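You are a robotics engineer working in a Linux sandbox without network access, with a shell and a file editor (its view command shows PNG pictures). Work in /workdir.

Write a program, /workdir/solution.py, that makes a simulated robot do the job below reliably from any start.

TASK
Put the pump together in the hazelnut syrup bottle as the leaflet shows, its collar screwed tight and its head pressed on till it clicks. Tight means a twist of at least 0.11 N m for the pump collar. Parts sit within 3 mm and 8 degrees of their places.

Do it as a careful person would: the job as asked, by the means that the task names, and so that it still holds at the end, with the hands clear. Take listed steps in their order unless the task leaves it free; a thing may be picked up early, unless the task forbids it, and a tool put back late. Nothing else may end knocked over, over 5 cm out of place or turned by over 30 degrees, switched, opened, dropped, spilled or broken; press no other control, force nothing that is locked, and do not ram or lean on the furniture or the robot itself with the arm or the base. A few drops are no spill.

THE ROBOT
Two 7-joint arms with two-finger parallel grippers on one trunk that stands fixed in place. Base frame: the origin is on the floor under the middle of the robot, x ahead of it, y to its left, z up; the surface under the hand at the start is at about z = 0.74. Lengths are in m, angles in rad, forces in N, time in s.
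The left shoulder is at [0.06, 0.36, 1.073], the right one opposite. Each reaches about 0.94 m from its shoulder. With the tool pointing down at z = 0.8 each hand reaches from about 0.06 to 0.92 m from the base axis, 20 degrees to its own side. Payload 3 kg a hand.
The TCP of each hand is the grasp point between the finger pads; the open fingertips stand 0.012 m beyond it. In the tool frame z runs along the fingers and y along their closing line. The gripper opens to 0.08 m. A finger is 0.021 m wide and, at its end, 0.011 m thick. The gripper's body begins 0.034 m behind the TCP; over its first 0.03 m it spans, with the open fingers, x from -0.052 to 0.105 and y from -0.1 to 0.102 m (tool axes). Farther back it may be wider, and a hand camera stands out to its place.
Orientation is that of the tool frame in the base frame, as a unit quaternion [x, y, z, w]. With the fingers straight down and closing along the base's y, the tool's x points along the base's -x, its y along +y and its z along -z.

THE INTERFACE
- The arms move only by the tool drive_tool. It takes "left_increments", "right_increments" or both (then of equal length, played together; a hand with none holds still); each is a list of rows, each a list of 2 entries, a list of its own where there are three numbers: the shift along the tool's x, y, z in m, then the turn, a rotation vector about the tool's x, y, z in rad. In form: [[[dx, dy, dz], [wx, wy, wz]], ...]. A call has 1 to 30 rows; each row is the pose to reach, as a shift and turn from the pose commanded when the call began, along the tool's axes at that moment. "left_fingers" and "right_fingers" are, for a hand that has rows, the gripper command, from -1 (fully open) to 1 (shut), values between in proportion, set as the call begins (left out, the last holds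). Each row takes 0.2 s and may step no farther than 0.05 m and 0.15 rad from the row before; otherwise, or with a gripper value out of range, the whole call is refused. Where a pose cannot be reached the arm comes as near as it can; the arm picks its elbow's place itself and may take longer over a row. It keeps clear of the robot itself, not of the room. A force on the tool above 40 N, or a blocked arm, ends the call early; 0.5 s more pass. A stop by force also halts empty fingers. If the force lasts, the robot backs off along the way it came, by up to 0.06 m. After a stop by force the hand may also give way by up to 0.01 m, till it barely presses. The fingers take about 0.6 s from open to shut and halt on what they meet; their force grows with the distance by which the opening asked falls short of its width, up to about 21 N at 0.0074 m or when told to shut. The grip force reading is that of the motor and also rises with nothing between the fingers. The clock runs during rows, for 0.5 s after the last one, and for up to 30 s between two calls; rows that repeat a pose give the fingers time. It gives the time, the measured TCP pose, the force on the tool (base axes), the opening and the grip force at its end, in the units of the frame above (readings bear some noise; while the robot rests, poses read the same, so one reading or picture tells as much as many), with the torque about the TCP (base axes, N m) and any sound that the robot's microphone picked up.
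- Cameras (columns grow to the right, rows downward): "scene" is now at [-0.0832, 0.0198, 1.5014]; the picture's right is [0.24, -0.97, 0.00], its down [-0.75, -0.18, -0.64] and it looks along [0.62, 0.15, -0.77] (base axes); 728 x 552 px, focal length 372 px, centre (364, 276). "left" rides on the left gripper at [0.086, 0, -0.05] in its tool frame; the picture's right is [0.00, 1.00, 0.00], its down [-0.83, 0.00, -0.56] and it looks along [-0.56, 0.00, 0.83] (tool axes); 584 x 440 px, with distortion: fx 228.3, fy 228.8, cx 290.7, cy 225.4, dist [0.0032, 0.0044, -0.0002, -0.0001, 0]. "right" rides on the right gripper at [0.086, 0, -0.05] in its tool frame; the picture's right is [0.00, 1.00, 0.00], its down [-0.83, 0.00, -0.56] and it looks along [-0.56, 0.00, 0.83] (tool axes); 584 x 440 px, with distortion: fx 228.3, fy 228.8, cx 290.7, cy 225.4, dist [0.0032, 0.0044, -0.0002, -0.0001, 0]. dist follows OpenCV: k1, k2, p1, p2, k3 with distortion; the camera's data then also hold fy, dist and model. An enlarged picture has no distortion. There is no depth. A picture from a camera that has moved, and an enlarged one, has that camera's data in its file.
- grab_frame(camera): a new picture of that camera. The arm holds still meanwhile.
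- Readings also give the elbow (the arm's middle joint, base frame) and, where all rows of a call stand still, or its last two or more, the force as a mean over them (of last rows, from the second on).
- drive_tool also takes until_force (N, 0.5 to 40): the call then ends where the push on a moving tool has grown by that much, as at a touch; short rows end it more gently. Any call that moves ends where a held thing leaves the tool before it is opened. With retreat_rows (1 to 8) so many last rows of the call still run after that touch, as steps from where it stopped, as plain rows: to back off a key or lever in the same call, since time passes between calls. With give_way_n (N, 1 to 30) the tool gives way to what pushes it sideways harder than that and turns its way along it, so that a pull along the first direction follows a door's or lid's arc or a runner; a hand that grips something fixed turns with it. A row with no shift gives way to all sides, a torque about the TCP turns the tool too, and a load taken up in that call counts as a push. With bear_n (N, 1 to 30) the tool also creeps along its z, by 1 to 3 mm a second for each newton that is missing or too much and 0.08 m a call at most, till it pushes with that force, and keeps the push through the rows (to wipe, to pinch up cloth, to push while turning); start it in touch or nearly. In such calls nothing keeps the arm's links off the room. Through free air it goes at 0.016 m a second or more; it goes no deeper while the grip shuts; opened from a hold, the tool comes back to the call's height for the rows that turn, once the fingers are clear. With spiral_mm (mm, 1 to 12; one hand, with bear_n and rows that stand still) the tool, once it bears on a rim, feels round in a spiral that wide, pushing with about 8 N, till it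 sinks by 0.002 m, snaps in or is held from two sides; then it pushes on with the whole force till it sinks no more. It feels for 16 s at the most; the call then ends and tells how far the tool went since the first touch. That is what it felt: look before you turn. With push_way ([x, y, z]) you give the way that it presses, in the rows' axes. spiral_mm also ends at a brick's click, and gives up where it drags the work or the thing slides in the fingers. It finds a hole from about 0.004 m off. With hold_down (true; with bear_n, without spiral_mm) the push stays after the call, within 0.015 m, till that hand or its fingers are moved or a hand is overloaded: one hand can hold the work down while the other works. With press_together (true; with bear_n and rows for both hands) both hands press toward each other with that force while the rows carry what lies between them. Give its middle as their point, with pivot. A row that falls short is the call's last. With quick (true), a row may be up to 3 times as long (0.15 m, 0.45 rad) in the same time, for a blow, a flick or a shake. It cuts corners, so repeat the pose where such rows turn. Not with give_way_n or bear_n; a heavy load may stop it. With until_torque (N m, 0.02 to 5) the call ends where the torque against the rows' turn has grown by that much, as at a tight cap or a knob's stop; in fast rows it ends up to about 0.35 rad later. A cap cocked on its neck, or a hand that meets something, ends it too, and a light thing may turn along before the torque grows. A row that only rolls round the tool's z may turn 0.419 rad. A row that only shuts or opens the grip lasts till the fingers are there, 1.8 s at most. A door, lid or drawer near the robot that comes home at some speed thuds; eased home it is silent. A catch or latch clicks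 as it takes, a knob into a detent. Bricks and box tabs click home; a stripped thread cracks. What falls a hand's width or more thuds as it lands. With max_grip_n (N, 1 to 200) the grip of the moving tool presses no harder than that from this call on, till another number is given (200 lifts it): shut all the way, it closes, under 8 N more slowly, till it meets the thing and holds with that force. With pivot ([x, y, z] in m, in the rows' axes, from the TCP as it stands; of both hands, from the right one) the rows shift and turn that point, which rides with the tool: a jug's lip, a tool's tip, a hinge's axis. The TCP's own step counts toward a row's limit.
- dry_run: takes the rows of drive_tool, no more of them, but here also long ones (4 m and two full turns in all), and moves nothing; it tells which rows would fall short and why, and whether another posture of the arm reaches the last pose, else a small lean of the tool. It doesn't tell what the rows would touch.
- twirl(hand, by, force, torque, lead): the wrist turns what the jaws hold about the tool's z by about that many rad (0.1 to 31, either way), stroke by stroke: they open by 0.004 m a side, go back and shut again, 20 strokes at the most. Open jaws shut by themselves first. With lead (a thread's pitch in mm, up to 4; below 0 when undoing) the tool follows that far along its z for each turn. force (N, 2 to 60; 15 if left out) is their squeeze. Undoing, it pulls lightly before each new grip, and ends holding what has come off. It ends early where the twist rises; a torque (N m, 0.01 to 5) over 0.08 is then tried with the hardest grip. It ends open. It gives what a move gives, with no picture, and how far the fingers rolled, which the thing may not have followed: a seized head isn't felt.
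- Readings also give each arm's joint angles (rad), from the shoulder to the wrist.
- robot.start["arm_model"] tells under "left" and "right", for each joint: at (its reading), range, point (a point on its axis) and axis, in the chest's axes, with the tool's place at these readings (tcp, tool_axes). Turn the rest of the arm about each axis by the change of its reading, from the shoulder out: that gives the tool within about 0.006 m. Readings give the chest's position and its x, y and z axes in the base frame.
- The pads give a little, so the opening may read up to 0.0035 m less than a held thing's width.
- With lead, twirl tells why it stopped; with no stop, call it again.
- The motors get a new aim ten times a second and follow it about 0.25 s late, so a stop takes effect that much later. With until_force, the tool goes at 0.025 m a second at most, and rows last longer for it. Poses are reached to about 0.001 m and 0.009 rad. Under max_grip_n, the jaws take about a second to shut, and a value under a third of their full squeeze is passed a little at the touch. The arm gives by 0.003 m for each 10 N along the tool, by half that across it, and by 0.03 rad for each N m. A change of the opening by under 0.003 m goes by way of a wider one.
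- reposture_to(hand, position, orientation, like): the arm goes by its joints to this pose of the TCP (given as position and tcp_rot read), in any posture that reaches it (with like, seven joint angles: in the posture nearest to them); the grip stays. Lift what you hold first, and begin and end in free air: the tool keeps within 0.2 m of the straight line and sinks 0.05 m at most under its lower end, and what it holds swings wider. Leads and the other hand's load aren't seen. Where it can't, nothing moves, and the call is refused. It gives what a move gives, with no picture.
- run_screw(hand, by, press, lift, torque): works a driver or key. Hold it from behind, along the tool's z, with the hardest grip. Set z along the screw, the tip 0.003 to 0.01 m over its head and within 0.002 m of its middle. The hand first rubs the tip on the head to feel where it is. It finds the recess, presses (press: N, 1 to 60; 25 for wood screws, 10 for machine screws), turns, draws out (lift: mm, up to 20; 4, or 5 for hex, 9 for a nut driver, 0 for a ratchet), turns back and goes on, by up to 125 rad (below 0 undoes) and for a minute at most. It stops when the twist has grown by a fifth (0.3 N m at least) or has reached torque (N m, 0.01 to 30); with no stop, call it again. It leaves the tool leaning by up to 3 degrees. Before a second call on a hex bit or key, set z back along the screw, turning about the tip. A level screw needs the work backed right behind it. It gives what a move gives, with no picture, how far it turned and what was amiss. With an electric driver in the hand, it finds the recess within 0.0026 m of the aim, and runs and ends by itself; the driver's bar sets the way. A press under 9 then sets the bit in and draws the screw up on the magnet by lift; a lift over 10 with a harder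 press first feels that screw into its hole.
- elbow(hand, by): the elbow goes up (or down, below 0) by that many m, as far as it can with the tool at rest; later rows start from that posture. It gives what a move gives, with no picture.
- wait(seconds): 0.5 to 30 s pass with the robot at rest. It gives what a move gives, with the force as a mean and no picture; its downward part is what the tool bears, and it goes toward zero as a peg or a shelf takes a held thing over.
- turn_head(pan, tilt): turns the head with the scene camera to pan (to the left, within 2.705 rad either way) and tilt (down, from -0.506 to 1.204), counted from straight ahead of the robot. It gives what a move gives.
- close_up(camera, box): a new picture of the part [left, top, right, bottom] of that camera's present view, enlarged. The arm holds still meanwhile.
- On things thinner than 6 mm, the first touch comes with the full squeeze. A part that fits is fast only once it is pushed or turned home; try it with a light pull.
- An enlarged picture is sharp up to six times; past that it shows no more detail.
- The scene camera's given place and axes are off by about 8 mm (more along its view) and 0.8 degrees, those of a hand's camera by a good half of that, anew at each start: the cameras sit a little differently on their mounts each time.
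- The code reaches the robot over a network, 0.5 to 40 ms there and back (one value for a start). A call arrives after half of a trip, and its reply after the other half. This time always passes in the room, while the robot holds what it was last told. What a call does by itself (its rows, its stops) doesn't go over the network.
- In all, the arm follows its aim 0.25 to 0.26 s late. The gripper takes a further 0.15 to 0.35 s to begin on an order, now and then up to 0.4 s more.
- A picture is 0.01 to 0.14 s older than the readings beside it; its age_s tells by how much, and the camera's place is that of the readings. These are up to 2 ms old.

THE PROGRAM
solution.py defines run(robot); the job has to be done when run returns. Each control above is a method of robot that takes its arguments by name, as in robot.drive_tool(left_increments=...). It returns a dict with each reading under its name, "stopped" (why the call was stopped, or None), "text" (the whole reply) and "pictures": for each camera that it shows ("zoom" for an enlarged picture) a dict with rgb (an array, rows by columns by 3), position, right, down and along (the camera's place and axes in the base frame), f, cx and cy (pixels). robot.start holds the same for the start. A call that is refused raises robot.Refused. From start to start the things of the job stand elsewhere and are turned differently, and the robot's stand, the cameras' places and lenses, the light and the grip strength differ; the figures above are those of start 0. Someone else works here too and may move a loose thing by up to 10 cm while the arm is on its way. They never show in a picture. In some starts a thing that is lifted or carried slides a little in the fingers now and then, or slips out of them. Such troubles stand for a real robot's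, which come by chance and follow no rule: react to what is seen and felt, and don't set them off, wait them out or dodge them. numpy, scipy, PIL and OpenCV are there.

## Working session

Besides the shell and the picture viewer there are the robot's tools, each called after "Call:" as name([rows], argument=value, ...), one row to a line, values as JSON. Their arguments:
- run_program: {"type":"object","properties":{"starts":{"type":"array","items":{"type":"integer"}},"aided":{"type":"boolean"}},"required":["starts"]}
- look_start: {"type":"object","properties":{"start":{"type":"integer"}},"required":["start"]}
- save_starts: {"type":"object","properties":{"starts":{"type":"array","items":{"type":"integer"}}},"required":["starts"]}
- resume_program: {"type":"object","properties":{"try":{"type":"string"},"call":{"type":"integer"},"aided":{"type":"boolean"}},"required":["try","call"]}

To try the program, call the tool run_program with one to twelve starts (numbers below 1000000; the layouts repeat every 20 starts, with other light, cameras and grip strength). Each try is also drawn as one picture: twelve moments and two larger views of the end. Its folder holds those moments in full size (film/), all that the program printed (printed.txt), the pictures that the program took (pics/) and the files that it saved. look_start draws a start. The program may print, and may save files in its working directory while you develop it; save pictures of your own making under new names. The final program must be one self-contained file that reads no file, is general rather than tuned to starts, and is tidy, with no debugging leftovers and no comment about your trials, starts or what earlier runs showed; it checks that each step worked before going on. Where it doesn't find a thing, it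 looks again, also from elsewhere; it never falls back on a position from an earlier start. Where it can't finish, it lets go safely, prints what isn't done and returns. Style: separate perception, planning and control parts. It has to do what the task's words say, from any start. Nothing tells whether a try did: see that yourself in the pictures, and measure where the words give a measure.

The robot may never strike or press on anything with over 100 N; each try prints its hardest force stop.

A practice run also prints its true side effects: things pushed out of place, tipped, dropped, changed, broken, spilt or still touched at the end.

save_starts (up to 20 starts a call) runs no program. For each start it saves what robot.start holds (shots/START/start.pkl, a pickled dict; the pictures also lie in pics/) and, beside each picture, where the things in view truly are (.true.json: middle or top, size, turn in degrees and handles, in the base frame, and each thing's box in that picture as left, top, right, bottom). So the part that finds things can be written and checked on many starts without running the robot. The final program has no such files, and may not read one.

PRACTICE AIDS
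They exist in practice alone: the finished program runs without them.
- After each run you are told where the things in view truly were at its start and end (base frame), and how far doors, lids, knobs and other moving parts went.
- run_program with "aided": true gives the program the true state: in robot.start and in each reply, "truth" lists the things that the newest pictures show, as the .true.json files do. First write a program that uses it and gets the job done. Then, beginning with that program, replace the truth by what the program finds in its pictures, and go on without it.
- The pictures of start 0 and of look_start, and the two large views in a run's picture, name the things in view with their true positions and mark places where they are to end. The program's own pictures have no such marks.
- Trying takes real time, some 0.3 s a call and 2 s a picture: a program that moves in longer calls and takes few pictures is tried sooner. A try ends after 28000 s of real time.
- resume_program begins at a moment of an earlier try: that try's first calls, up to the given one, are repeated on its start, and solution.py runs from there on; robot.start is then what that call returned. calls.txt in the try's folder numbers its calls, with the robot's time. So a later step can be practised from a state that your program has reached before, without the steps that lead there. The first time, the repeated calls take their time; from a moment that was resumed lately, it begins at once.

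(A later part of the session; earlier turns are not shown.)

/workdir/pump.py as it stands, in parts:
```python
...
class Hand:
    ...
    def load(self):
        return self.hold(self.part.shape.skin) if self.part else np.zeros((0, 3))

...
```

```bash
cd /workdir && cat src/30_plan.py src/35_choose.py
```

```text
# ======================================================================================
# Planning: stances, the arms' reach, obstacles, routes and grasps
# ======================================================================================

DOWN = np.diag([-1.0, 1.0, -1.0])
TIP_CORNERS = lattice([-0.0105, 0.0105], 0, FINGERTIP)
FULL_OPENING = 0.08
HOVER = 0.04


class Stance(NamedTuple):
    """Where the TCP is and how the hand is turned.

    At zero angles the fingers point down and the camera is on the robot's side; a lean above zero lowers the camera.
    """
    p: np.ndarray
    yaw: float = 0.0
    lean: float = 0.0
    roll: float = 0.0

    @property
    def tool(self):
        return Pose(self.p, about_z(self.yaw) @ about_y(-self.lean) @ DOWN @ about_z(self.roll))

    def at(self, p):
        return self._replace(p=np.asarray(p, float))

    def raised(self, height):
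        return self.at(self.p + height * UP)

    def matching(self, tool):
        """The stance with this roll, and angles near these, that gives the tool's pose."""
        rotation = tool.R @ about_z(-self.roll) @ DOWN
        yaw = self.yaw + wrap(heading(rotation[:, 1]) - math.pi / 2 - self.yaw)
        forward = about_z(-yaw) @ rotation[:, 0]
        return Stance(tool.p, yaw, self.lean + wrap(math.atan2(forward[2], forward[0]) - self.lean), self.roll)

    def towards(self, goal, step, angle):
        """Evenly spaced stances up to the goal, no farther apart than the step and the angle."""
        start, change = np.r_[self.p, self[1:]], np.r_[goal.p, goal[1:]] - np.r_[self.p, self[1:]]
        count = max(1, math.ceil(max(length(change[:3]) / step,
                                     math.hypot(change[4], abs(change[3]) + abs(change[5])) / angle)))
        return [Stance(row[:3], *row[3:]) for row in start + change * np.arange(1, count + 1)[:, None] / count]


def box_surface(x, y, z, step):
    axes = [np.linspace(low, high, 2 + int((high - low) / step)) for low, high in (x, y, z)]
    points = lattice(*axes)
    return points[((points == points.min(0)) | (points == points.max(0))).any(1)]


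def with_radius(points, radius):
    return np.column_stack([points, np.full(len(points), radius)])


# Cuts through a finger: the place along the tool's z, the half width and the thickness.
FINGER_CUTS = MM * np.array([(12, 10.5, 12), (6, 10.5, 14.3), (0, 10.5, 14.3), (-6, 10.5, 16), (-13, 11, 20),
                             (-20, 11, 24), (-28, 11.5, 27)])
FINGER = np.vstack([lattice(np.linspace(-wide, wide, 5), np.linspace(0, thick, 4), z)
                    for z, wide, thick in FINGER_CUTS])
HAND_BODY = np.vstack([
    with_radius(box_surface((-0.044, 0.044), (-0.094, 0.094), (-0.1, -0.042), 0.011), 0.0115),
    with_radius(box_surface((0.05, 0.103), (-0.016, 0.016), (-0.085, -0.038), 0.009), 0.007),
    with_radius(lattice(0, 0, [-0.13, -0.17, -0.21, -0.25]), 0.06),
    with_radius(lattice(0, [-0.065, 0.065], -0.125), 0.04)])
# Balls by their distance from the wrist toward the other arm and toward the elbow, and their radius.
FOREARM = MM * np.array([(0, 0, 58), (30, 0, 58), (60, 0, 58), (92, 0, 58), (75, 60, 52), (60, 120, 52), (40, 180, 60),
                         (0, 250, 65)])


def hand_balls(opening):
    """The hand as balls in the tool's frame, rows of x, y, z and a radius that includes the margin to keep."""
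    finger = FINGER + [0, opening / 2, 0]
    return np.vstack([with_radius(np.vstack([finger, finger * [1, -1, 1]]), 0.001), HAND_BODY])


class Block(NamedTuple):
    """An obstacle: a box with the given half sizes, grown sideways by the radius."""
    pose: Pose
    half: np.ndarray
    radius: float = 0.0

    @classmethod
    def between(cls, low, high, frame=Pose(np.zeros(3)), radius=0.0):
        return cls(frame @ Pose(np.add(low, high) / 2), np.subtract(high, low) / 2, radius)

    def distance(self, points):
        x, y, z = (np.abs(self.pose.local(points)) - self.half).T
        flat = np.hypot(np.maximum(x, 0), np.maximum(y, 0)) + np.minimum(np.maximum(x, y), 0) - self.radius
        return np.hypot(np.maximum(flat, 0), np.maximum(z, 0)) + np.minimum(np.maximum(flat, z), 0)


def blocks_of(thing, pose):
    shape = thing.shape
    if thing is LEAFLET:
        return [Block.between((0, -0.215, 0), (0.2, 0.215, 0.31), pose @ Pose(np.zeros(3), about_y(30 * DEG)))]
    blocks = [Block.between((0, 0, low[1]), (0, 0, high[1]), pose, max(low[0], high[0]))
              for low, high in zip(shape.profile, shape.profile[1:]) if high[1] - low[1] > MM]
    if len(shape.wire):
        blocks += [Block.between(piece.min(0) - shape.wire_radius, piece.max(0) + shape.wire_radius, pose)
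                   for piece in np.array_split(shape.wire, 3 if thing is HEAD else 1)]
    if thing is STAND:
        blocks += [Block.between((x, 0, 0), (x, 0, height), pose, radius) for x, radius, height in STAND_PEGS]
    return blocks


ROBOT_BLOCKS = [Block.between((0.06, y, 0), (0.06, y, 1.15), radius=0.1) for y in (-0.36, 0.36)]
NEIGHBOURS_TALL = [Block.between((0.3, 0.52, 0), (1.2, 1.2, 0.98)), Block.between((0.7, 0.42, 0), (1.2, 1.2, 1.02)),
                   Block.between((0.7, -1.2, 0), (1.2, -0.48, 1.02))]
NEIGHBOURS_LOW = [Block.between((0.3, 0.39, 0), (1.2, 1.2, 0.775)), Block.between((0.3, -1.2, 0), (1.2, -0.46, 0.83))]


class Room:
    """The obstacles, made from the known things and the neighbours' workplaces on either side."""

    def __init__(self, known, wary=True):
        self.blocks = [block for thing, pose in known.items() for block in blocks_of(thing, pose)]
        self.blocks += ROBOT_BLOCKS + NEIGHBOURS_TALL + (NEIGHBOURS_LOW if wary else [])
        tops = [pose(thing.shape.skin)[:, 2].max() for thing, pose in known.items() if thing is not LEAFLET]
        self.ceiling = max([TABLE + 0.16, *tops]) + 0.02

    def clearance(self, balls, enough=0.015):
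        """The least gap between the balls and the obstacles, up to what counts as enough."""
        points, radii = balls[:, :3], balls[:, 3]
        if (points[:, 2] - radii).min() < TABLE:
            return -1.0
        middle = (points.min(0) + points.max(0)) / 2
        extent = (np.linalg.norm(points - middle, axis=1) + radii).max()
        near = [block for block in self.blocks if block.distance(middle[None])[0] < extent + enough]
        return min([enough] + [(block.distance(points) - radii).min() for block in near])

    def hand_clearance(self, stance, opening):
        balls = hand_balls(opening)
        return self.clearance(np.column_stack([stance.tool(balls[:, :3]), balls[:, 3]]))

    def route(self, start, goal, load, extra=0.0):
        """Corners of a way up over all loose things, across and down; the load is points in the tool's frame."""
        balls = np.vstack([hand_balls(FULL_OPENING), with_radius(load, 0)])
        depth = max((balls[:, 3] - balls[:, :3] @ stance.tool.R[2]).max()
                    for stance in [start] + start.towards(goal, 1, 0.3))
        safe = self.ceiling + depth + extra
        return [start.raised(max(0, safe - start.p[2])), goal.raised(max(0, safe - goal.p[2])), goal]


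class Arm:
    """An arm's kinematics. Like the robot, it follows the tool with the least motion of its joints."""

    def __init__(self, model, chest):
        self.readings, self.limits = np.array(model["at"]), np.array(model["range"])
        self.points, self.axes = chest(model["point"]), unit(model["axis"]) @ chest.R.T
        self.tool = chest @ Pose(np.array(model["tcp"]), np.array(model["tool_axes"]).T)
        self.skews = np.array([np.cross(np.eye(3), axis) for axis in self.axes])
        self.inward = -np.sign(model["point"][0][1])

    def forward(self, joints):
        """The tool's pose, and a point on and the direction of each joint's axis."""
        angles = (joints - self.readings)[:, None, None]
        turns = np.eye(3) + np.sin(angles) * self.skews + (1 - np.cos(angles)) * self.skews @ self.skews
        rotation, shift, points, axes = np.eye(3), np.zeros(3), np.empty((7, 3)), np.empty((7, 3))
        for k in range(7):
            points[k], axes[k] = rotation @ self.points[k] + shift, rotation @ self.axes[k]
            rotation = rotation @ turns[k]
            shift = points[k] - rotation @ self.points[k]
        return Pose(shift, rotation) @ self.tool, points, axes

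    def solve(self, joints, goal):
        """The joints that reach the goal from these, or None where they fall short or come near a limit."""
        for _ in range(6):
            tool, points, axes = self.forward(joints)
            miss = np.r_[goal.p - tool.p, 0.3 * turn_of(goal.R @ tool.R.T)]
            if length(miss) < 1.5 * MM:
                free = np.minimum(joints - self.limits[:, 0], self.limits[:, 1] - joints)
                return joints if free.min() > 0.08 and joints[3] > 0.65 else None
            slope = np.vstack([np.cross(axes, tool.p - points).T, 0.3 * axes.T])
            joints = joints + slope.T @ np.linalg.solve(slope @ slope.T + 1e-4 * np.eye(6), miss)
        return None

    def forearm(self, joints):
        """The forearm as balls of x, y, z and a radius."""
        tool, points, axes = self.forward(joints)
        inward, back = self.inward * axes[5], -self.inward * axes[4]
        neck = (points[5] + tool.on_axis(tool.local(points[5])[2])) / 2
        return np.vstack([with_radius(points[5] + FOREARM[:, :2] @ [inward, back], FOREARM[:, 2]), [*neck, 0.055]])

    def follow(self, joints, corners, room, opening):
        """The joints at the end of a way through the corners, or None if it is out of reach or blocked."""
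        way = [stance for a, b in zip(corners, corners[1:]) for stance in a.towards(b, 0.05, 0.25)]
        postures = []
        for stance in way:
            joints = self.solve(joints, stance.tool)
            if joints is None:
                return None
            postures.append(joints)
        for stance, posture in zip(way[::-1], postures[::-1]):
            if room.clearance(self.forearm(posture)) < 0:
                return None
            if length((stance.p - corners[0].p)[:2]) > 0.01 and room.hand_clearance(stance, opening) < 0:
                return None
        return joints


class Grasp(NamedTuple):
    """A way to grip a part: the stance, the opening on the way there, the part's width there and its pose in the tool.

    The margin is how far the fingers stay short of the grip's limit; a grasp without one only serves to move the part.
    """
    stance: Stance
    opening: float
    width: float
    hold: Pose
    margin: float = 0.0

    @property
    def makeshift(self):
        return self.margin is None


def grip_on(part, pose):
    return part.from_side if is_lying(pose) else part.from_top if pose.axis[2] > 0 else part.from_foot


def tip_room(stance, part, pose):
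    """How far the fingertips may still sink toward what the part rests on."""
    return stance.tool(TIP_CORNERS)[:, 2].min() - max(TABLE, pose(part.shape.skin)[:, 2].min()) - 1.5 * MM


def grasp_at(part, pose, yaw, lean, spare=0.016, margin=0.8 * MM):
    """The grasp of the resting part at these angles, its fingers opened by the spare beyond the part's width."""
    grip, stance = grip_on(part, pose), Stance(pose.p, yaw, lean)
    outward, tips = grip.way * pose.axis, TIP_CORNERS @ stance.tool.R.T
    stance = stance.at(pose.on_axis(grip.limit) + outward * ((-tips @ outward).max() + margin))
    stance = stance.raised(max(0, -tip_room(stance, part, pose)))
    return Grasp(stance, grip.width + spare, grip.width, stance.tool.inverse() @ pose, margin)


def end_for_end(part, pose):
    return pose @ Pose(part.shape.height * UP, np.diag([1.0, -1.0, -1.0]))


def grasps(part, pose, room, thorough):
    """Yields each free grasp of the resting part with its cost; a thorough search tries more and steeper ones."""
    if grip_on(part, pose) is None:
        return
    leans = span(40 * DEG, 10 * DEG) if thorough else span(30 * DEG, 15 * DEG)
    step = (7.5 if thorough else 15) * DEG
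    poses = [pose, end_for_end(part, pose)] if part is SPRING and is_lying(pose) else [pose]
    if is_lying(pose):
        yaws, leans = heading(pose.axis) + np.array([0, math.pi]), leans * 2 / 3
    elif part is HEAD and pose.axis[2] > 0:
        yaws = heading(pose.R[:, 0]) + np.add.outer([0, math.pi], span(30 * DEG, step)).ravel()
    else:
        yaws = span(math.pi, step)[1:]
    for each, yaw, lean in itertools.product(poses, yaws, leans):
        for margin, spare in itertools.product((0.8 * MM, 5 * MM)[:1 + thorough], (0.016, 0.009)):
            grasp = grasp_at(part, each, wrap(yaw), lean, spare, margin)
            gap = room.hand_clearance(grasp.stance, grasp.opening)
            if gap > 0:
                yield 4 * abs(lean) + 150 * max(0, 0.009 - gap) + 60 * (0.016 - spare) + 100 * margin, grasp
            if gap > 0.003 or gap < -0.008:
                break


def makeshift_grasps(part, pose, room):
    """Yields each free way to grip a lying part askew or off its grip, with its cost."""
    if not is_lying(pose):
        return
    skin, heights = pose(part.shape.skin), np.linspace(0.009, part.shape.height - 0.009, int(part.shape.height / 0.011))
    for height, yaw, lean in itertools.product(heights, span(math.pi, 15 * DEG)[1:], span(40 * DEG, 20 * DEG)):
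        x, y, _ = Stance(pose.on_axis(height), yaw, lean).tool.local(skin).T
        y = y[np.abs(x) < 0.016]
        middle, width = pose.on_axis(height) + about_z(yaw)[:, 1] * (y.min() + y.max()) / 2, float(np.ptp(y))
        for rise in (0, 0.004, 0.008) if width < 0.06 else ():
            stance = Stance(middle + rise * UP, yaw, lean)
            stance = stance.raised(max(0, -tip_room(stance, part, pose)))
            gap = room.hand_clearance(stance, width + 0.011)
            if gap > 0:
                cost = 2 * abs(lean) + 60 * width + 15 * abs(height - part.shape.middle[2])
                cost += 100 * rise + 400 * max(0, 0.005 - gap)
                yield cost, Grasp(stance, width + 0.011, width, stance.tool.inverse() @ pose, None)
            if gap > 0.003 or gap < -0.009:
                break


def regrasp(part, pose, grasp):
    """The same kind of grasp for the part's newly measured pose."""
    before = grasp.stance.tool @ grasp.hold
    if grasp.makeshift:
        shift = (pose(part.shape.middle) - before(part.shape.middle)) * [1, 1, 0]
        return grasp._replace(stance=grasp.stance.at(grasp.stance.p + shift))
    if before.axis @ pose.axis < 0:
        pose = end_for_end(part, pose)
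    column = 2 if is_lying(pose) else 0
    turned = wrap(heading(pose.R[:, column]) - heading(before.R[:, column])) if column or part is HEAD else 0
    return grasp_at(part, pose, grasp.stance.yaw + turned, grasp.stance.lean, grasp.opening - grasp.width, grasp.margin)


def centred(hold):
    """The hold once the flat pads have pushed the part's axis into the plane between them, unless on its ends."""
    if abs(hold.axis[1]) > 0.8:
        return hold
    swing = turn(unit(np.cross(hold.axis, hold.axis * [1, 0, 1])) * math.asin(abs(hold.axis[1])))
    return Pose(swing @ hold.p * [1, 0, 1], swing @ hold.R)


def backed(stance, distance):
    return stance.at(stance.p - distance * stance.tool.axis)


def takings(part, pose, yaw):
    """The grasps, best first, of a hand at about that yaw on the top of a part that is held out level."""
    level = Stance(pose.on_axis(part.from_top.limit + FINGERTIP + 0.005),
                   yaw + wrap(heading(pose.axis) - yaw), -math.acos(pose.axis[2]))
    spout = heading(level.tool.R.T @ pose.R[:, 0])
    rolls = wrap(np.add.outer([0, math.pi], span(20 * DEG, 10 * DEG)).ravel() + spout) if part is HEAD else [0.0]
    stances = [level._replace(roll=roll) for roll in sorted(rolls, key=lambda r: abs(r) + 2 * abs(math.sin(r - spout)))]
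    return [Grasp(stance, part.from_top.width + 0.02, part.from_top.width, stance.tool.inverse() @ pose)
            for stance in stances]


def upright_lean(hold):
    """The lean of the hand at which the held part stands upright."""
    return math.atan2(-hold.axis[0], -hold.axis[2])


def carrying(hold, yaw, foot):
    """The stance at this yaw that holds the part upright with its foot at that place."""
    stance = Stance(np.zeros(3), yaw, upright_lean(hold))
    return stance.at(foot - stance.tool(hold.p))


def spout_yaw(hold, spout):
    """The hand's yaw at which the upright head's spout has that heading."""
    return wrap(spout - heading(carrying(hold, 0, np.zeros(3)).tool.R @ hold.R[:, 0]))


def release_height(part, hold):
    """The height of the part's foot when it is let go: at its seat, unless the fingers would meet the rim first."""
    tips = carrying(hold, 0, np.zeros(3)).tool(TIP_CORNERS)[:, 2].min()
    return TABLE + max(part.seat + (THREAD_DEPTH if part is COLLAR else 0), part.rim + 1.2 * MM - tips)


def placings(hold, foot, near, spout=None):
    """Stances that hold the part upright on the foot, those near the given yaw first."""
    yaws = span(300 * DEG, 20 * DEG) if spout is None else spout_yaw(hold, spout) + span(math.tau, math.tau)
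    return [carrying(hold, yaw, foot) for yaw in sorted(yaws, key=lambda yaw: abs(yaw - near))]


def righting(aside, seat, yaw):
    """The stances at this yaw that grip the head where it leans so far aside, and that hold it upright on the seat."""
    goal, forward = grasp_at(HEAD, Pose(seat), yaw, 0).stance, about_z(yaw)[:, 0]
    return Stance(goal.p + (aside @ forward) * forward, yaw, -(aside @ forward) / SWAY_RADIUS), goal


def free_spots(room):
    """Places on the table to set a part down on, the roomiest first."""
    spots = lattice(np.arange(0.42, 0.62, 0.04), span(0.16, 0.04), TABLE)
    gaps = [room.clearance(with_radius(spot + np.outer([0.005, 0.05, 0.1], UP), 0), 0.11) for spot in spots]
    return spots[np.argsort(np.abs(spots[:, 1]) / 10 - np.array(gaps))][:8]



# ======================================================================================
# Planning: which hand does what
# ======================================================================================

TURNING_COST, RELAY_COST = 1.5, 5.0
BOTTLE_LEEWAY = 0.04  # How far from its place the bottle may be stood.


def upside_down(hold):
    return hold.axis[2] > 0.7


class Planner:
    """Chooses hands, grasps and stances for the scene as it is known. It remembers the grasps that it gave out."""

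    def __init__(self, scene, hands):
        self.scene, self.hands = scene, hands
        self.tried = []

    def grasp(self, part, worker, spout):
        """The hand and grasp that get the resting part to its place at least cost, and the room planned in; or None."""
        least, best, detours = math.inf, None, {}
        pose, searches = self.scene.poses[part], [partial(grasps, thorough=False), partial(grasps, thorough=True)]
        for effort, search in enumerate([*searches, makeshift_grasps]):
            room = self.scene.room(wary=not effort, without=[part])
            options = self._options(part, search(part, pose, room), worker)
            for cost, hand, grasp in sorted(options, key=lambda option: option[0]):
                kind = (hand, round(upright_lean(grasp.hold), 1), part is HEAD and round(spout_yaw(grasp.hold, 0), 1))
                cost += effort
                if cost + detours.get(kind, 0) >= least or not hand.can_reach(grasp.stance, room, grasp.opening):
                    continue
                if kind not in detours:
                    detours[kind] = RELAY_COST if grasp.makeshift else self._detour(hand, part, grasp.hold, spout)
                if cost + detours[kind] < least:
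                    least, best = cost + detours[kind], (hand, grasp, room)
            if least < (math.inf if effort else 4):
                break
        if best:
            self.tried.append((best[0], best[1].stance))
        return best

    def obstacles(self, part):
        """The movable things that keep the hands from the part, the nearest first."""
        scene, pose = self.scene, self.scene.poses[part]
        loose = [thing for thing in scene.poses if thing not in (part, LEAFLET, STAND, *scene.fitted)]
        loose.sort(key=lambda thing: scene.distance(part, scene.poses[thing](thing.shape.middle)))
        for thing in loose:
            room = scene.room(wary=False, without=[part, thing] + scene.fitted * (thing is BOTTLE))
            options = itertools.chain(grasps(part, pose, room, True), makeshift_grasps(part, pose, room))
            if any(hand.can_reach(grasp.stance, room, grasp.opening)
                   for _, hand, grasp in self._options(part, options, self.hands[0])):
                yield thing

    def bottle_move(self, part, shifted):
        """A hand, its stance on the bottle's neck and a shift away from the part, given the shifts so far; or None."""
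        scene, bottle = self.scene, self.scene.poses[BOTTLE]
        around, room = scene.room(without=[BOTTLE, *scene.fitted]), scene.room()
        shifts = [shift for shift in BOTTLE_LEEWAY * RING - shifted
                  if around.clearance(with_radius(bottle(BOTTLE.shape.skin) + shift + MM * UP, 0)) > 0.005]
        shift = max(shifts, key=lambda shift: scene.distance(part, bottle.p + shift), default=np.zeros(3))
        if scene.distance(part, bottle.p + shift) < scene.distance(part, bottle.p) + 0.01:
            return None
        height = COLLAR.seat + COLLAR.from_top.limit + FINGERTIP + MM if COLLAR in scene.fitted else NECK_HEIGHT
        for lean, yaw, hand in itertools.product((0, -75 * DEG), sorted(span(math.pi, 30 * DEG), key=abs), self.hands):
            stance = Stance(bottle.p + height * UP, yaw, lean)
            if all(hand.can_reach(stance.at(stance.p + way), place, NECK_WIDTH + 0.02)
                   for way, place in ((0, room), (shift, around))):
                return hand, stance, shift
        return None

    def _options(self, part, candidates, worker):
        """Yields the candidate grasps for each hand and winding of its wrist, with what speaks against them added."""
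        pose, bottle = self.scene.poses[part], self.scene.poses[BOTTLE]
        core = bottle.local(pose(part.shape.core))
        for (cost, grasp), hand in itertools.product(candidates, self.hands):
            eye = (grasp.stance.raised(HOVER).tool @ hand.mount).p
            cost += 3 * BOTTLE.shape.hides(core, bottle.local(eye)).mean() + 0.3 * (hand is not worker)
            cost -= 1.5 * hand.sign * (pose.p[1] + bottle.p[1])
            cost += 2 * sum(other is hand and length(stance.p - grasp.stance.p) < 0.02
                            and length(stance.tool.R - grasp.stance.tool.R) < 0.5 for other, stance in self.tried)
            for yaw in grasp.stance.yaw + span(math.tau, math.tau):
                if -4.6 < yaw * hand.sign < 2.0:
                    yield cost + 0.25 * abs(yaw), hand, grasp._replace(stance=grasp.stance._replace(yaw=yaw))

    def _detour(self, hand, part, hold, spout):
        """The cost of the extra steps that it takes to get the part from this hold to its place."""
        if upside_down(hold):
            return 0.0 if self.meeting(hand, part, hold) else math.inf
        if part is HEAD and self.delivery(hand, part, hold, spout):
            return 0.0
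        return TURNING_COST * (part is HEAD) if self.delivery(hand, part, hold) else RELAY_COST

    def delivery(self, hand, part, hold, spout=None):
        """A stance within reach that holds the part over the bottle, with the spout at that heading if one is given."""
        room = self.scene.room()
        options = placings(hold, self.scene.mouth + 0.002 * UP, hand.stance.yaw * (hand.part is part), spout)
        direct = (stance for stance in options if hand.part is part and hand.way_to(stance, room, 0.04))
        roundabout = (stance for stance in options if hand.can_reach(stance, room, 0.04, hold(part.shape.skin)))
        return next(itertools.chain(direct, roundabout), None)

    def meeting(self, giver, part, hold):
        """The stance in which the giver offers the part's top, and the grasp of the other hand that faces it."""
        taker, room = self.hands[giver is self.hands[0]], self.scene.room()
        offer = Stance(np.array([0.45, 0.01 * giver.sign, 1.12]), math.pi / 2 * giver.sign,
                       wrap(upright_lean(hold) + math.pi / 2))
        if giver.can_reach(offer, room, 0.04):
            for grasp in takings(part, offer.tool @ hold, -offer.yaw):
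                if taker.can_reach(backed(grasp.stance, 0.07), room, grasp.opening):
                    return offer, grasp
        return None

    def outlook(self, hand, height):
        """A stance within reach that points down over the bottle at that height, turned as little as may be."""
        room, place = self.scene.room(), np.r_[self.scene.mouth[:2], height]
        options = [Stance(place, hand.stance.yaw + turned) for turned in sorted(span(math.pi, 30 * DEG), key=abs)]
        return next((stance for stance in options if hand.way_to(stance, room, hand.width)), Stance(place))

    def landing(self, hand):
        """A stance within reach that holds the hand's part just over a free spot, the way it would rest there."""
        room, lean = self.scene.room(), (upright_lean(hand.hold) + math.pi / 4) % (math.pi / 2) - math.pi / 4
        if abs(hand.hold.axis[1]) > 0.8:
            lean = hand.stance.lean
        for spot, turned in itertools.product(free_spots(room), sorted(span(math.pi, 30 * DEG), key=abs)):
            stance = Stance(np.zeros(3), hand.stance.yaw + turned, lean)
            load = stance.tool(hand.load)
            stance = stance.at(spot + 0.01 * UP - np.r_[load[:, :2].mean(0), load[:, 2].min()])
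            if hand.way_to(stance, room, hand.width + 0.014):
                return stance
        raise Setback(f"there is no place to set the {hand.part.name} down")
```

```bash
cd /workdir && cat t36.py t37.py; cat dbg.py; cat summ.py fails.sh mkdrop.sh; nproc
```

```text
from lk import *
import glob,os
NAMES={'barrel':'pump barrel','spring':'pump spring','plunger':'pump plunger','collar':'pump collar','head':'pump head'}
out=[]
for d in sorted(glob.glob('runs/0[23]*')):
    run=os.path.basename(d)
    if int(run[:3])<24 or not os.path.exists(d+'/looks.pkl'): continue
    try: L=looks(run)
    except Exception as e: print(run,e); continue
    for kind,n,v,args,truth in L:
        if kind=='hold' and NAMES[args[0]] in truth: out.append((run,n,v,args,truth[NAMES[args[0]]]))
pickle.dump(out,open('data/holds.pkl','wb'))
import collections
print(collections.Counter((a[0],bool(abs(Pose(*a[1]).axis[0])>0.7)) for _,_,_,a,_ in out)); print(out[0][4])
from lk import *
np.set_printoptions(precision=1)
H=pickle.load(open('data/holds.pkl','rb')); out=[]
for run,n,v,args,t in H[int(sys.argv[1])::2]:
    part=THINGS[args[0]]; hold,tool=Pose(*args[1]),Pose(*args[2]); view=mkview(v)
    changes = lattice(span(9 * MM, MM), 0, span(14 * MM, MM), 0, span(15 * DEG, 3 * DEG), 0)
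    if abs(hold.axis[0]) > 0.7: changes = changes[:, [2, 1, 0, 3, 4, 5]]
    spins = span(20 * DEG, 5 * DEG) if part is HEAD else [0]
    starts = [start @ Pose(np.zeros(3), about_z(spin)) for start in spun(part, hold) for spin in spins]
    slack = np.array([1.5 * MM, 0.5 * MM, 1.5 * MM, 0.7 * DEG, 3 * DEG, 0.7 * DEG]); slack[3:] += 8 * DEG * np.abs(hold.axis) * [1, 0, 1]
    starts = [hold] + [start for _, start in scan(view, part.shape, starts, changes, 0.7 * MM, 2)]
    ms = [Match(hold,0,0)]+[fit([view], part.shape, start, slack, (1.2, 0.8, 0.5, 0.4)) for start in starts]
    lo,hi=part.shape.skin.min(0),part.shape.skin.max(0); mid=np.array([0.0195,0,0.0127]) if part is HEAD else (lo+hi)/2
    rows=[]
    for m in ms:
        w=tool@m.pose; e=length(w(mid)-t['centre'])+part.shape.height/2*max(0,abs(w.tilt/DEG-t['tilt'])-0.5)*DEG
        rows.append((m.support,m.visible,length(m.pose.p-hold.p)*1000,wrap(upright_lean(m.pose)-upright_lean(hold))/DEG,abs(turn_of(hold.R.T @ m.pose.R)[2]) * (part is HEAD),e*1000))
    out.append((run,n,part.name,bool(abs(hold.axis[0])>0.7),rows))
pickle.dump(out,open('data/cands%s.pkl'%sys.argv[1],'wb'))


# ---------------- development hooks (not part of the final program) ----------------
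import time as _time
np.set_printoptions(precision=2, suppress=True, linewidth=200)
_T = {}; _N = [0]; _t0 = _time.time(); _job = [None]
_NAMES = {BOTTLE: 'hazelnut syrup bottle', STAND: 'drying stand', BARREL: 'pump barrel', SPRING: 'pump spring', PLUNGER: 'pump plunger', COLLAR: 'pump collar', HEAD: 'pump head'}
class _Spy:
    def __init__(s, robot): s._r = robot; s.start = robot.start; s.Refused = robot.Refused; s.n = 0; s.t = 0
    def __getattr__(s, k):
        f = getattr(s._r, k)
        def g(**a):
            r = f(**a); s.n += 1; s.t = r.get('time_s', getattr(s, 't', 0))
            for t in r.get('truth') or []: _T[t['name']] = dict(t, n=s.n)
            h = [l for l in r['text'].split('\n') if 'heard' in l]
            if k == 'reposture_to': print('      [%d] reposture' % s.n, r.get('left_joint angles'), r.get('right_joint angles'))
            if h: print('      [%d]' % s.n, h)
            if r.get('stopped'): print('      [%d] stopped:' % s.n, r['stopped'][:90])
            return r
        return g
def _err(thing, pose):
    t = _T.get(_NAMES.get(thing))
    if not t or t['n'] < _job[0].spy.n - 1: return 'at %s' % (pose.p * 1000).round(1)
    lo, hi = thing.shape.skin.min(0), thing.shape.skin.max(0)
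    c = pose((lo + hi) / 2)
    if thing is HEAD: c = pose((0.0195, 0, 0.0127))
    w = _job[0].worker; e = about_z(-w.stance.yaw) @ (c - t['centre']) * 1000
    extra = ' dyaw %.1f' % (wrap(heading(pose.R[:, 0]) - t['yaw'] * DEG + math.pi / 2) / DEG) if thing is HEAD else ''
    if thing is BOTTLE: extra = ' yaw %s collar %s' % (t['yaw'], [_T[k][f] for k in ('pump collar',) if k in _T for f in ('centre', 'yaw')] if COLLAR in _job[0].scene.fitted else '')
    return 'err %s tilt %.1f/%s true %s%s' % (e.round(1), pose.tilt / DEG, t['tilt'], t['centre'], extra)
def _save(view, items, tag):
    im = cv2.resize(view.rgb, None, fx=1.5, fy=1.5, interpolation=cv2.INTER_CUBIC)
    for shape, pose, screens in items:
        for u, v in (view.project(outline(view, shape, pose, 0.8 * MM, screens)[0]) + 0.5) * 1.5 - 0.5:
            if abs(u) < 1e4 and abs(v) < 1e4: cv2.circle(im, (int(round(u)), int(round(v))), 1, (255, 255, 0), -1)
    cv2.imwrite('dbg_%04d_%s.jpg' % (_job[0].spy.n, tag), im[::-1, ::-1, ::-1], [1, 80])
_track, _find_hold, _identify = track, find_hold, identify
_quiet = [False]
import pickle as _pickle
def _keep(kind, view, *args):
    v = {k: getattr(view, k) for k in ('size', 'focal', 'centre', 'distortion', 'opening')}
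    v.update(rgb=cv2.imencode('.png', view.rgb)[1], tool=tuple(view.tool), camera=tuple(view.camera))
    with open('looks.pkl', 'ab') as f: _pickle.dump((kind, _job[0].spy.n, v, args, {k: t for k, t in _T.items() if t['n'] >= _job[0].spy.n - 1}), f)
_SHAPES = {t.shape: t.name for t in SEARCH_ORDER}
def track(view, thing, pose, screens, reach, *a, **k):
    m = _track(view, thing, pose, screens, reach, *a, **k)
    if not _quiet[0]:
        print('    [%d] track %s su %.2f vi %.2f moved %s %s' % (_job[0].spy.n, thing.name, m.support, m.visible, (m.pose.p - pose.p) * 1000, _err(thing, m.pose)))
        _save(view, [(thing.shape, m.pose, screens)], thing.name.split()[-1])
        _keep('track', view, thing.name, tuple(pose), [(_SHAPES[s], tuple(p)) for s, p in screens], reach, a, k)
    return m
def find_hold(view, part, hold):
    m = _find_hold(view, part, hold); hand = [h for h in _job[0].hands if h.part][0]
    print('    [%d] hold %s su %.2f vi %.2f moved %s pitch %.1f w %.1f %s' % (_job[0].spy.n, part.name, m.support, m.visible, (m.pose.p - hold.p) * 1000, wrap(upright_lean(m.pose) - upright_lean(hold)) / DEG, hand.width * 1000, _err(part, hand.tool @ m.pose)))
    _save(view, [(part.shape, m.pose, [])], 'hold'); _keep('hold', view, part.name, tuple(hold), tuple(hand.tool))
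    return m
def identify(views, thing, point, known):
    _quiet[0] = True; c, p = _identify(views, thing, point, known); _quiet[0] = False
    print('    [%d] identify %s near %s credit %.2f %s' % (_job[0].spy.n, thing.name, point[:2] * 1000, c, _err(thing, p) if p else ''))
    return c, p
def _wrap(name, show=None, cls=Job):
    f = getattr(cls, name)
    def g(self, *a, **k):
        spy = _job[0].spy
        print('  [%d t=%.0f real=%.0f] %s %s' % (spy.n, getattr(spy, 't', 0), _time.time() - _t0, name, [getattr(x, 'name', getattr(x, 'side', '')) for x in a]))
        r = f(self, *a, **k)
        if show: print('     ->', show(r))
        return r
    setattr(cls, name, g)
_wrap('grasp', lambda r: r and '%s p %s yaw %.0f lean %.0f open %.0f margin %.0f' % (r[0].side, r[1].stance.p * 1000, r[1].stance.yaw / DEG, r[1].stance.lean / DEG, r[1].opening * 1000, (r[1].margin or -1) * 1000), Planner)
for _n in ('insert', 'hand_over', 'set_down', 'recover', 'confirm_seat', 'screw_down', 'find_label', 'adjust_head', 'finish', 'make_room', 'shift_bottle'): _wrap(_n)
_THINGS = {t.name: t for t in SEARCH_ORDER}
_STATE = None
def _dump(job):
    T = lambda p: None if p is None else tuple(p)
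    st = dict(poses={t.name: tuple(p) for t, p in job.scene.poses.items()}, fitted=[t.name for t in job.scene.fitted], worker=job.worker.side,
              released=job.released and job.released.name, clicked=job.clicked, spout=job.spout, left=len(job.steps),
              start={k: v for k, v in job.spy.start.items() if k not in ('pictures', 'truth', 'text')},
              lens={h.side: dict(h.lens, rgb=h.lens['rgb'].shape) for h in job.hands},
              hands=[dict(stance=tuple(h.stance), mount=tuple(h.mount), stated_mount=tuple(h.stated_mount), ready_joints=h.ready_joints, part=h.part and h.part.name, hold=T(h.hold)) for h in job.hands],
              readings={k: v for k, v in job.hands[0].readings.items() if k not in ('pictures', 'truth')})
    with open('states.pkl', 'ab') as f: _pickle.dump((job.spy.n, st), f)
def _load(spy, n, st):
    P = lambda p: None if p is None else Pose(*p)
    spy.n = n; spy.start = dict(st['start'], pictures={k: dict(v, rgb=np.zeros(v['rgb'], np.uint8)) for k, v in st['lens'].items()})
    job = Job(spy); job.scene.poses = {_THINGS[k]: Pose(*p) for k, p in st['poses'].items()}; job.scene.fitted = [_THINGS[k] for k in st['fitted']]
    job.worker = job.hands[st['worker'] == 'right']; job.released = _THINGS.get(st['released']); job.clicked = st['clicked']; job.spout = st['spout']
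    job.steps = job.steps[-st['left']:]; job.hands[0].readings.update(st['readings'])
    for h, d in zip(job.hands, st['hands']):
        h.stance = Stance(*d['stance']); h.mount = P(d['mount']); h.stated_mount = P(d['stated_mount']); h.ready_joints = d['ready_joints']; h.part = _THINGS.get(d['part']); h.hold = P(d['hold'])
    return job
def _stateful(name):
    f = getattr(Job, name)
    def g(self, *a, **k):
        _dump(self); print('  <state %d>' % self.spy.n); return f(self, *a, **k)
    setattr(Job, name, g)
for _n in ('install', 'screw_down', 'line_up_head', 'recover'): _stateful(_n)
def run(robot):
    import traceback
    spy = _Spy(robot); job = _job[0] = _load(spy, *_STATE) if _STATE else Job(spy); job.spy = spy
    try:
        if _STATE and _RECOVER: job.recover(False)
        job.carry_out()
    except Exception:
        print(traceback.format_exc())
    job.finish()
    print('.' + ' ' * 2600 + '.')
import sys,glob,re
for d in sorted(glob.glob('runs/%s_*'%sys.argv[1])):
    L=open(d+'/printed.txt').read().split('\n'); print('==',d)
    for l in L:
        if re.search(r'Could not|While|Not done|put together|Traceback|Error|reposture|lined|hand_over|set_down|adjust_head|rim \[',l) or 'heard' in l and 'snap' not in l or 'stopped:' in l and not re.search('as was asked|amount asked',l): print('  ',l.strip()[:150])
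        m=re.search(r'hold (\w+) su (\S+) vi \S+ moved \[(.*?)\] pitch (\S+)',l)
        if m and (max(abs(float(x)) for x in m.group(3).split())>2.5 or float(m.group(2))<0.5 or abs(float(m.group(4)))>4): print('  ',l.strip()[:150])
#!/bin/bash
cd /workdir; for d in runs/$1_*; do echo == $d; grep -E 'Could not|While|Not done|put together|Traceback|Error|set_down|hand_over' $d/printed.txt | cut -c1-125 | sed 's/Could not //; s/, screw the.*//' | uniq -c | sed 's/^ *//'; done
#!/bin/bash
cd /workdir; ./build.sh dbg; cat drop.py >> solution.py; echo "_CHOICE = $1; _COUNT = $2" >> solution.py
2
```

```bash
cd /workdir && cat > t38.py <<'E'
import pickle,numpy as np,collections
C=pickle.load(open('data/cands0.pkl','rb'))+pickle.load(open('data/cands1.pkl','rb'))
def ev(name,f):
    G=collections.defaultdict(list)
    for run,n,p,side,rows in C:
        G[(p,side)].append(f(p,side,rows)[5])
    print(name)
    for k in sorted(G):
        e=np.array(G[k]); print('   %-8s %-5s n=%3d med %.1f 90%% %.1f max %.1f  >3.5: %d'%(*k,len(e),np.median(e),np.percentile(e,90),e.max(),(e>3.5).sum()))
ev('prior',lambda p,s,r:r[0])
ev('current',lambda p,s,r:max(r[1:],key=lambda m:m[0]-0.01*m[2]-0.7*m[4]))
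ev('vis',lambda p,s,r:max(r[1:],key=lambda m:m[0]*m[1]/max(x[1] for x in r[1:])-0.01*m[2]-0.7*m[4]-0.01*abs(m[3])))
ev('vis2',lambda p,s,r:max(r[1:],key=lambda m:m[0]*m[1]-0.007*m[2]-0.5*m[4]-0.007*abs(m[3])))
for run,n,p,side,rows in C:
    if p=='plunger' and side: print(run,n,' | '.join('su%.2f vi%.2f d%.1f p%.1f e%.1f'%(m[0],m[1],m[2],m[3],m[5]) for m in rows))
E
python3 t38.py
```

```text
prior
   barrel   False n= 15 med 2.4 90% 3.8 max 38.6  >3.5: 3
   barrel   True  n= 26 med 3.9 90% 14.5 max 38.8  >3.5: 15
   collar   False n= 24 med 0.8 90% 1.5 max 4.5  >3.5: 1
   head     False n= 32 med 1.2 90% 3.3 max 12.3  >3.5: 2
   plunger  False n= 15 med 1.0 90% 2.4 max 4.5  >3.5: 1
   plunger  True  n= 15 med 1.5 90% 6.9 max 11.4  >3.5: 6
   spring   False n= 62 med 1.4 90% 4.5 max 13.6  >3.5: 11
   spring   True  n=  2 med 1.4 90% 1.9 max 2.0  >3.5: 0
current
   barrel   False n= 15 med 2.0 90% 2.7 max 39.0  >3.5: 1
   barrel   True  n= 26 med 2.4 90% 12.2 max 20.4  >3.5: 7
   collar   False n= 24 med 0.8 90% 1.1 max 1.4  >3.5: 0
   head     False n= 32 med 1.1 90% 1.8 max 3.3  >3.5: 0
   plunger  False n= 15 med 1.0 90% 1.6 max 2.7  >3.5: 0
   plunger  True  n= 15 med 2.9 90% 6.9 max 11.3  >3.5: 5
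   spring   False n= 62 med 2.4 90% 5.2 max 13.7  >3.5: 15
   spring   True  n=  2 med 1.3 90% 1.6 max 1.7  >3.5: 0
vis
   barrel   False n= 15 med 2.0 90% 2.7 max 39.0  >3.5: 1
   barrel   True  n= 26 med 2.4 90% 14.6 max 40.7  >3.5: 8
   collar   False n= 24 med 0.8 90% 1.1 max 1.4  >3.5: 0
   head     False n= 32 med 1.1 90% 1.8 max 3.3  >3.5: 0
   plunger  False n= 15 med 1.0 90% 1.3 max 2.7  >3.5: 0
   plunger  True  n= 15 med 3.0 90% 6.9 max 11.3  >3.5: 6
   spring   False n= 62 med 1.8 90% 5.2 max 13.7  >3.5: 14
   spring   True  n=  2 med 1.3 90% 1.6 max 1.7  >3.5: 0
vis2
   barrel   False n= 15 med 2.0 90% 2.7 max 39.0  >3.5: 1
   barrel   True  n= 26 med 2.4 90% 14.6 max 40.7  >3.5: 8
   collar   False n= 24 med 0.8 90% 1.1 max 1.4  >3.5: 0
   head     False n= 32 med 1.1 90% 1.8 max 3.3  >3.5: 0
   plunger  False n= 15 med 1.0 90% 1.3 max 2.7  >3.5: 0
   plunger  True  n= 15 med 3.0 90% 6.9 max 11.3  >3.5: 6
   spring   False n= 62 med 1.8 90% 4.1 max 6.4  >3.5: 13
   spring   True  n=  2 med 1.3 90% 1.6 max 1.7  >3.5: 0
028_start61 159 su0.00 vi0.00 d0.0 p0.0 e0.7 | su0.94 vi0.37 d1.8 p2.0 e2.9 | su0.94 vi0.38 d1.9 p2.1 e3.0
029_start64 203 su0.00 vi0.00 d0.0 p0.0 e1.0 | su0.86 vi0.71 d2.1 p-0.0 e1.8 | su0.84 vi0.71 d1.2 p-1.4 e1.2
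031_start63 331 su0.00 vi0.00 d0.0 p0.0 e3.9 | su0.44 vi0.94 d2.1 p-0.9 e5.5 | su0.95 vi0.87 d3.6 p-0.2 e1.0
031_start63 377 su0.00 vi0.00 d0.0 p0.0 e1.5 | su0.87 vi0.69 d0.2 p-0.2 e1.5 | su0.87 vi0.69 d0.2 p-0.2 e1.5
031_start70 486 su0.00 vi0.00 d0.0 p0.0 e1.1 | su0.93 vi0.69 d0.9 p-0.8 e1.0 | su0.92 vi0.69 d0.9 p-0.8 e1.0
034_start101 154 su0.00 vi0.00 d0.0 p0.0 e5.2 | su0.75 vi0.37 d1.0 p1.4 e5.3 | su0.95 vi0.29 d3.8 p5.1 e3.1
039_start21 336 su0.00 vi0.00 d0.0 p0.0 e5.6 | su1.00 vi0.30 d0.5 p0.4 e5.7 | su0.95 vi0.28 d12.8 p-13.8 e7.3
039_start34 300 su0.00 vi0.00 d0.0 p0.0 e11.4 | su0.85 vi0.20 d3.0 p1.1 e7.7 | su0.85 vi0.19 d10.6 p-5.5 e3.7
039_start34 344 su0.00 vi0.00 d0.0 p0.0 e1.5 | su0.97 vi0.28 d2.8 p-2.3 e1.9 | su0.93 vi0.29 d5.5 p4.9 e3.6
030_start72 240 su0.00 vi0.00 d0.0 p0.0 e0.9 | su0.82 vi0.70 d1.2 p-0.1 e1.6 | su0.82 vi0.70 d1.2 p-0.1 e1.6
031_start63 373 su0.00 vi0.00 d0.0 p0.0 e1.3 | su0.84 vi0.69 d2.4 p2.9 e1.2 | su0.87 vi0.69 d2.4 p3.0 e1.2
031_start79 204 su0.00 vi0.00 d0.0 p0.0 e0.8 | su1.00 vi0.28 d3.2 p1.9 e3.4 | su1.00 vi0.31 d6.8 p9.9 e7.2
039_start21 251 su0.00 vi0.00 d0.0 p0.0 e3.0 | su0.76 vi0.31 d2.0 p1.5 e3.8 | su0.95 vi0.30 d8.3 p10.5 e5.5
039_start34 288 su0.00 vi0.00 d0.0 p0.0 e5.6 | su0.32 vi0.32 d2.7 p4.0 e3.5 | su0.87 vi0.23 d11.4 p-8.2 e11.3
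039_start34 314 su0.00 vi0.00 d0.0 p0.0 e7.8 | su0.92 vi0.18 d2.2 p1.0 e5.1 | su0.90 vi0.22 d9.4 p11.5 e6.4
```

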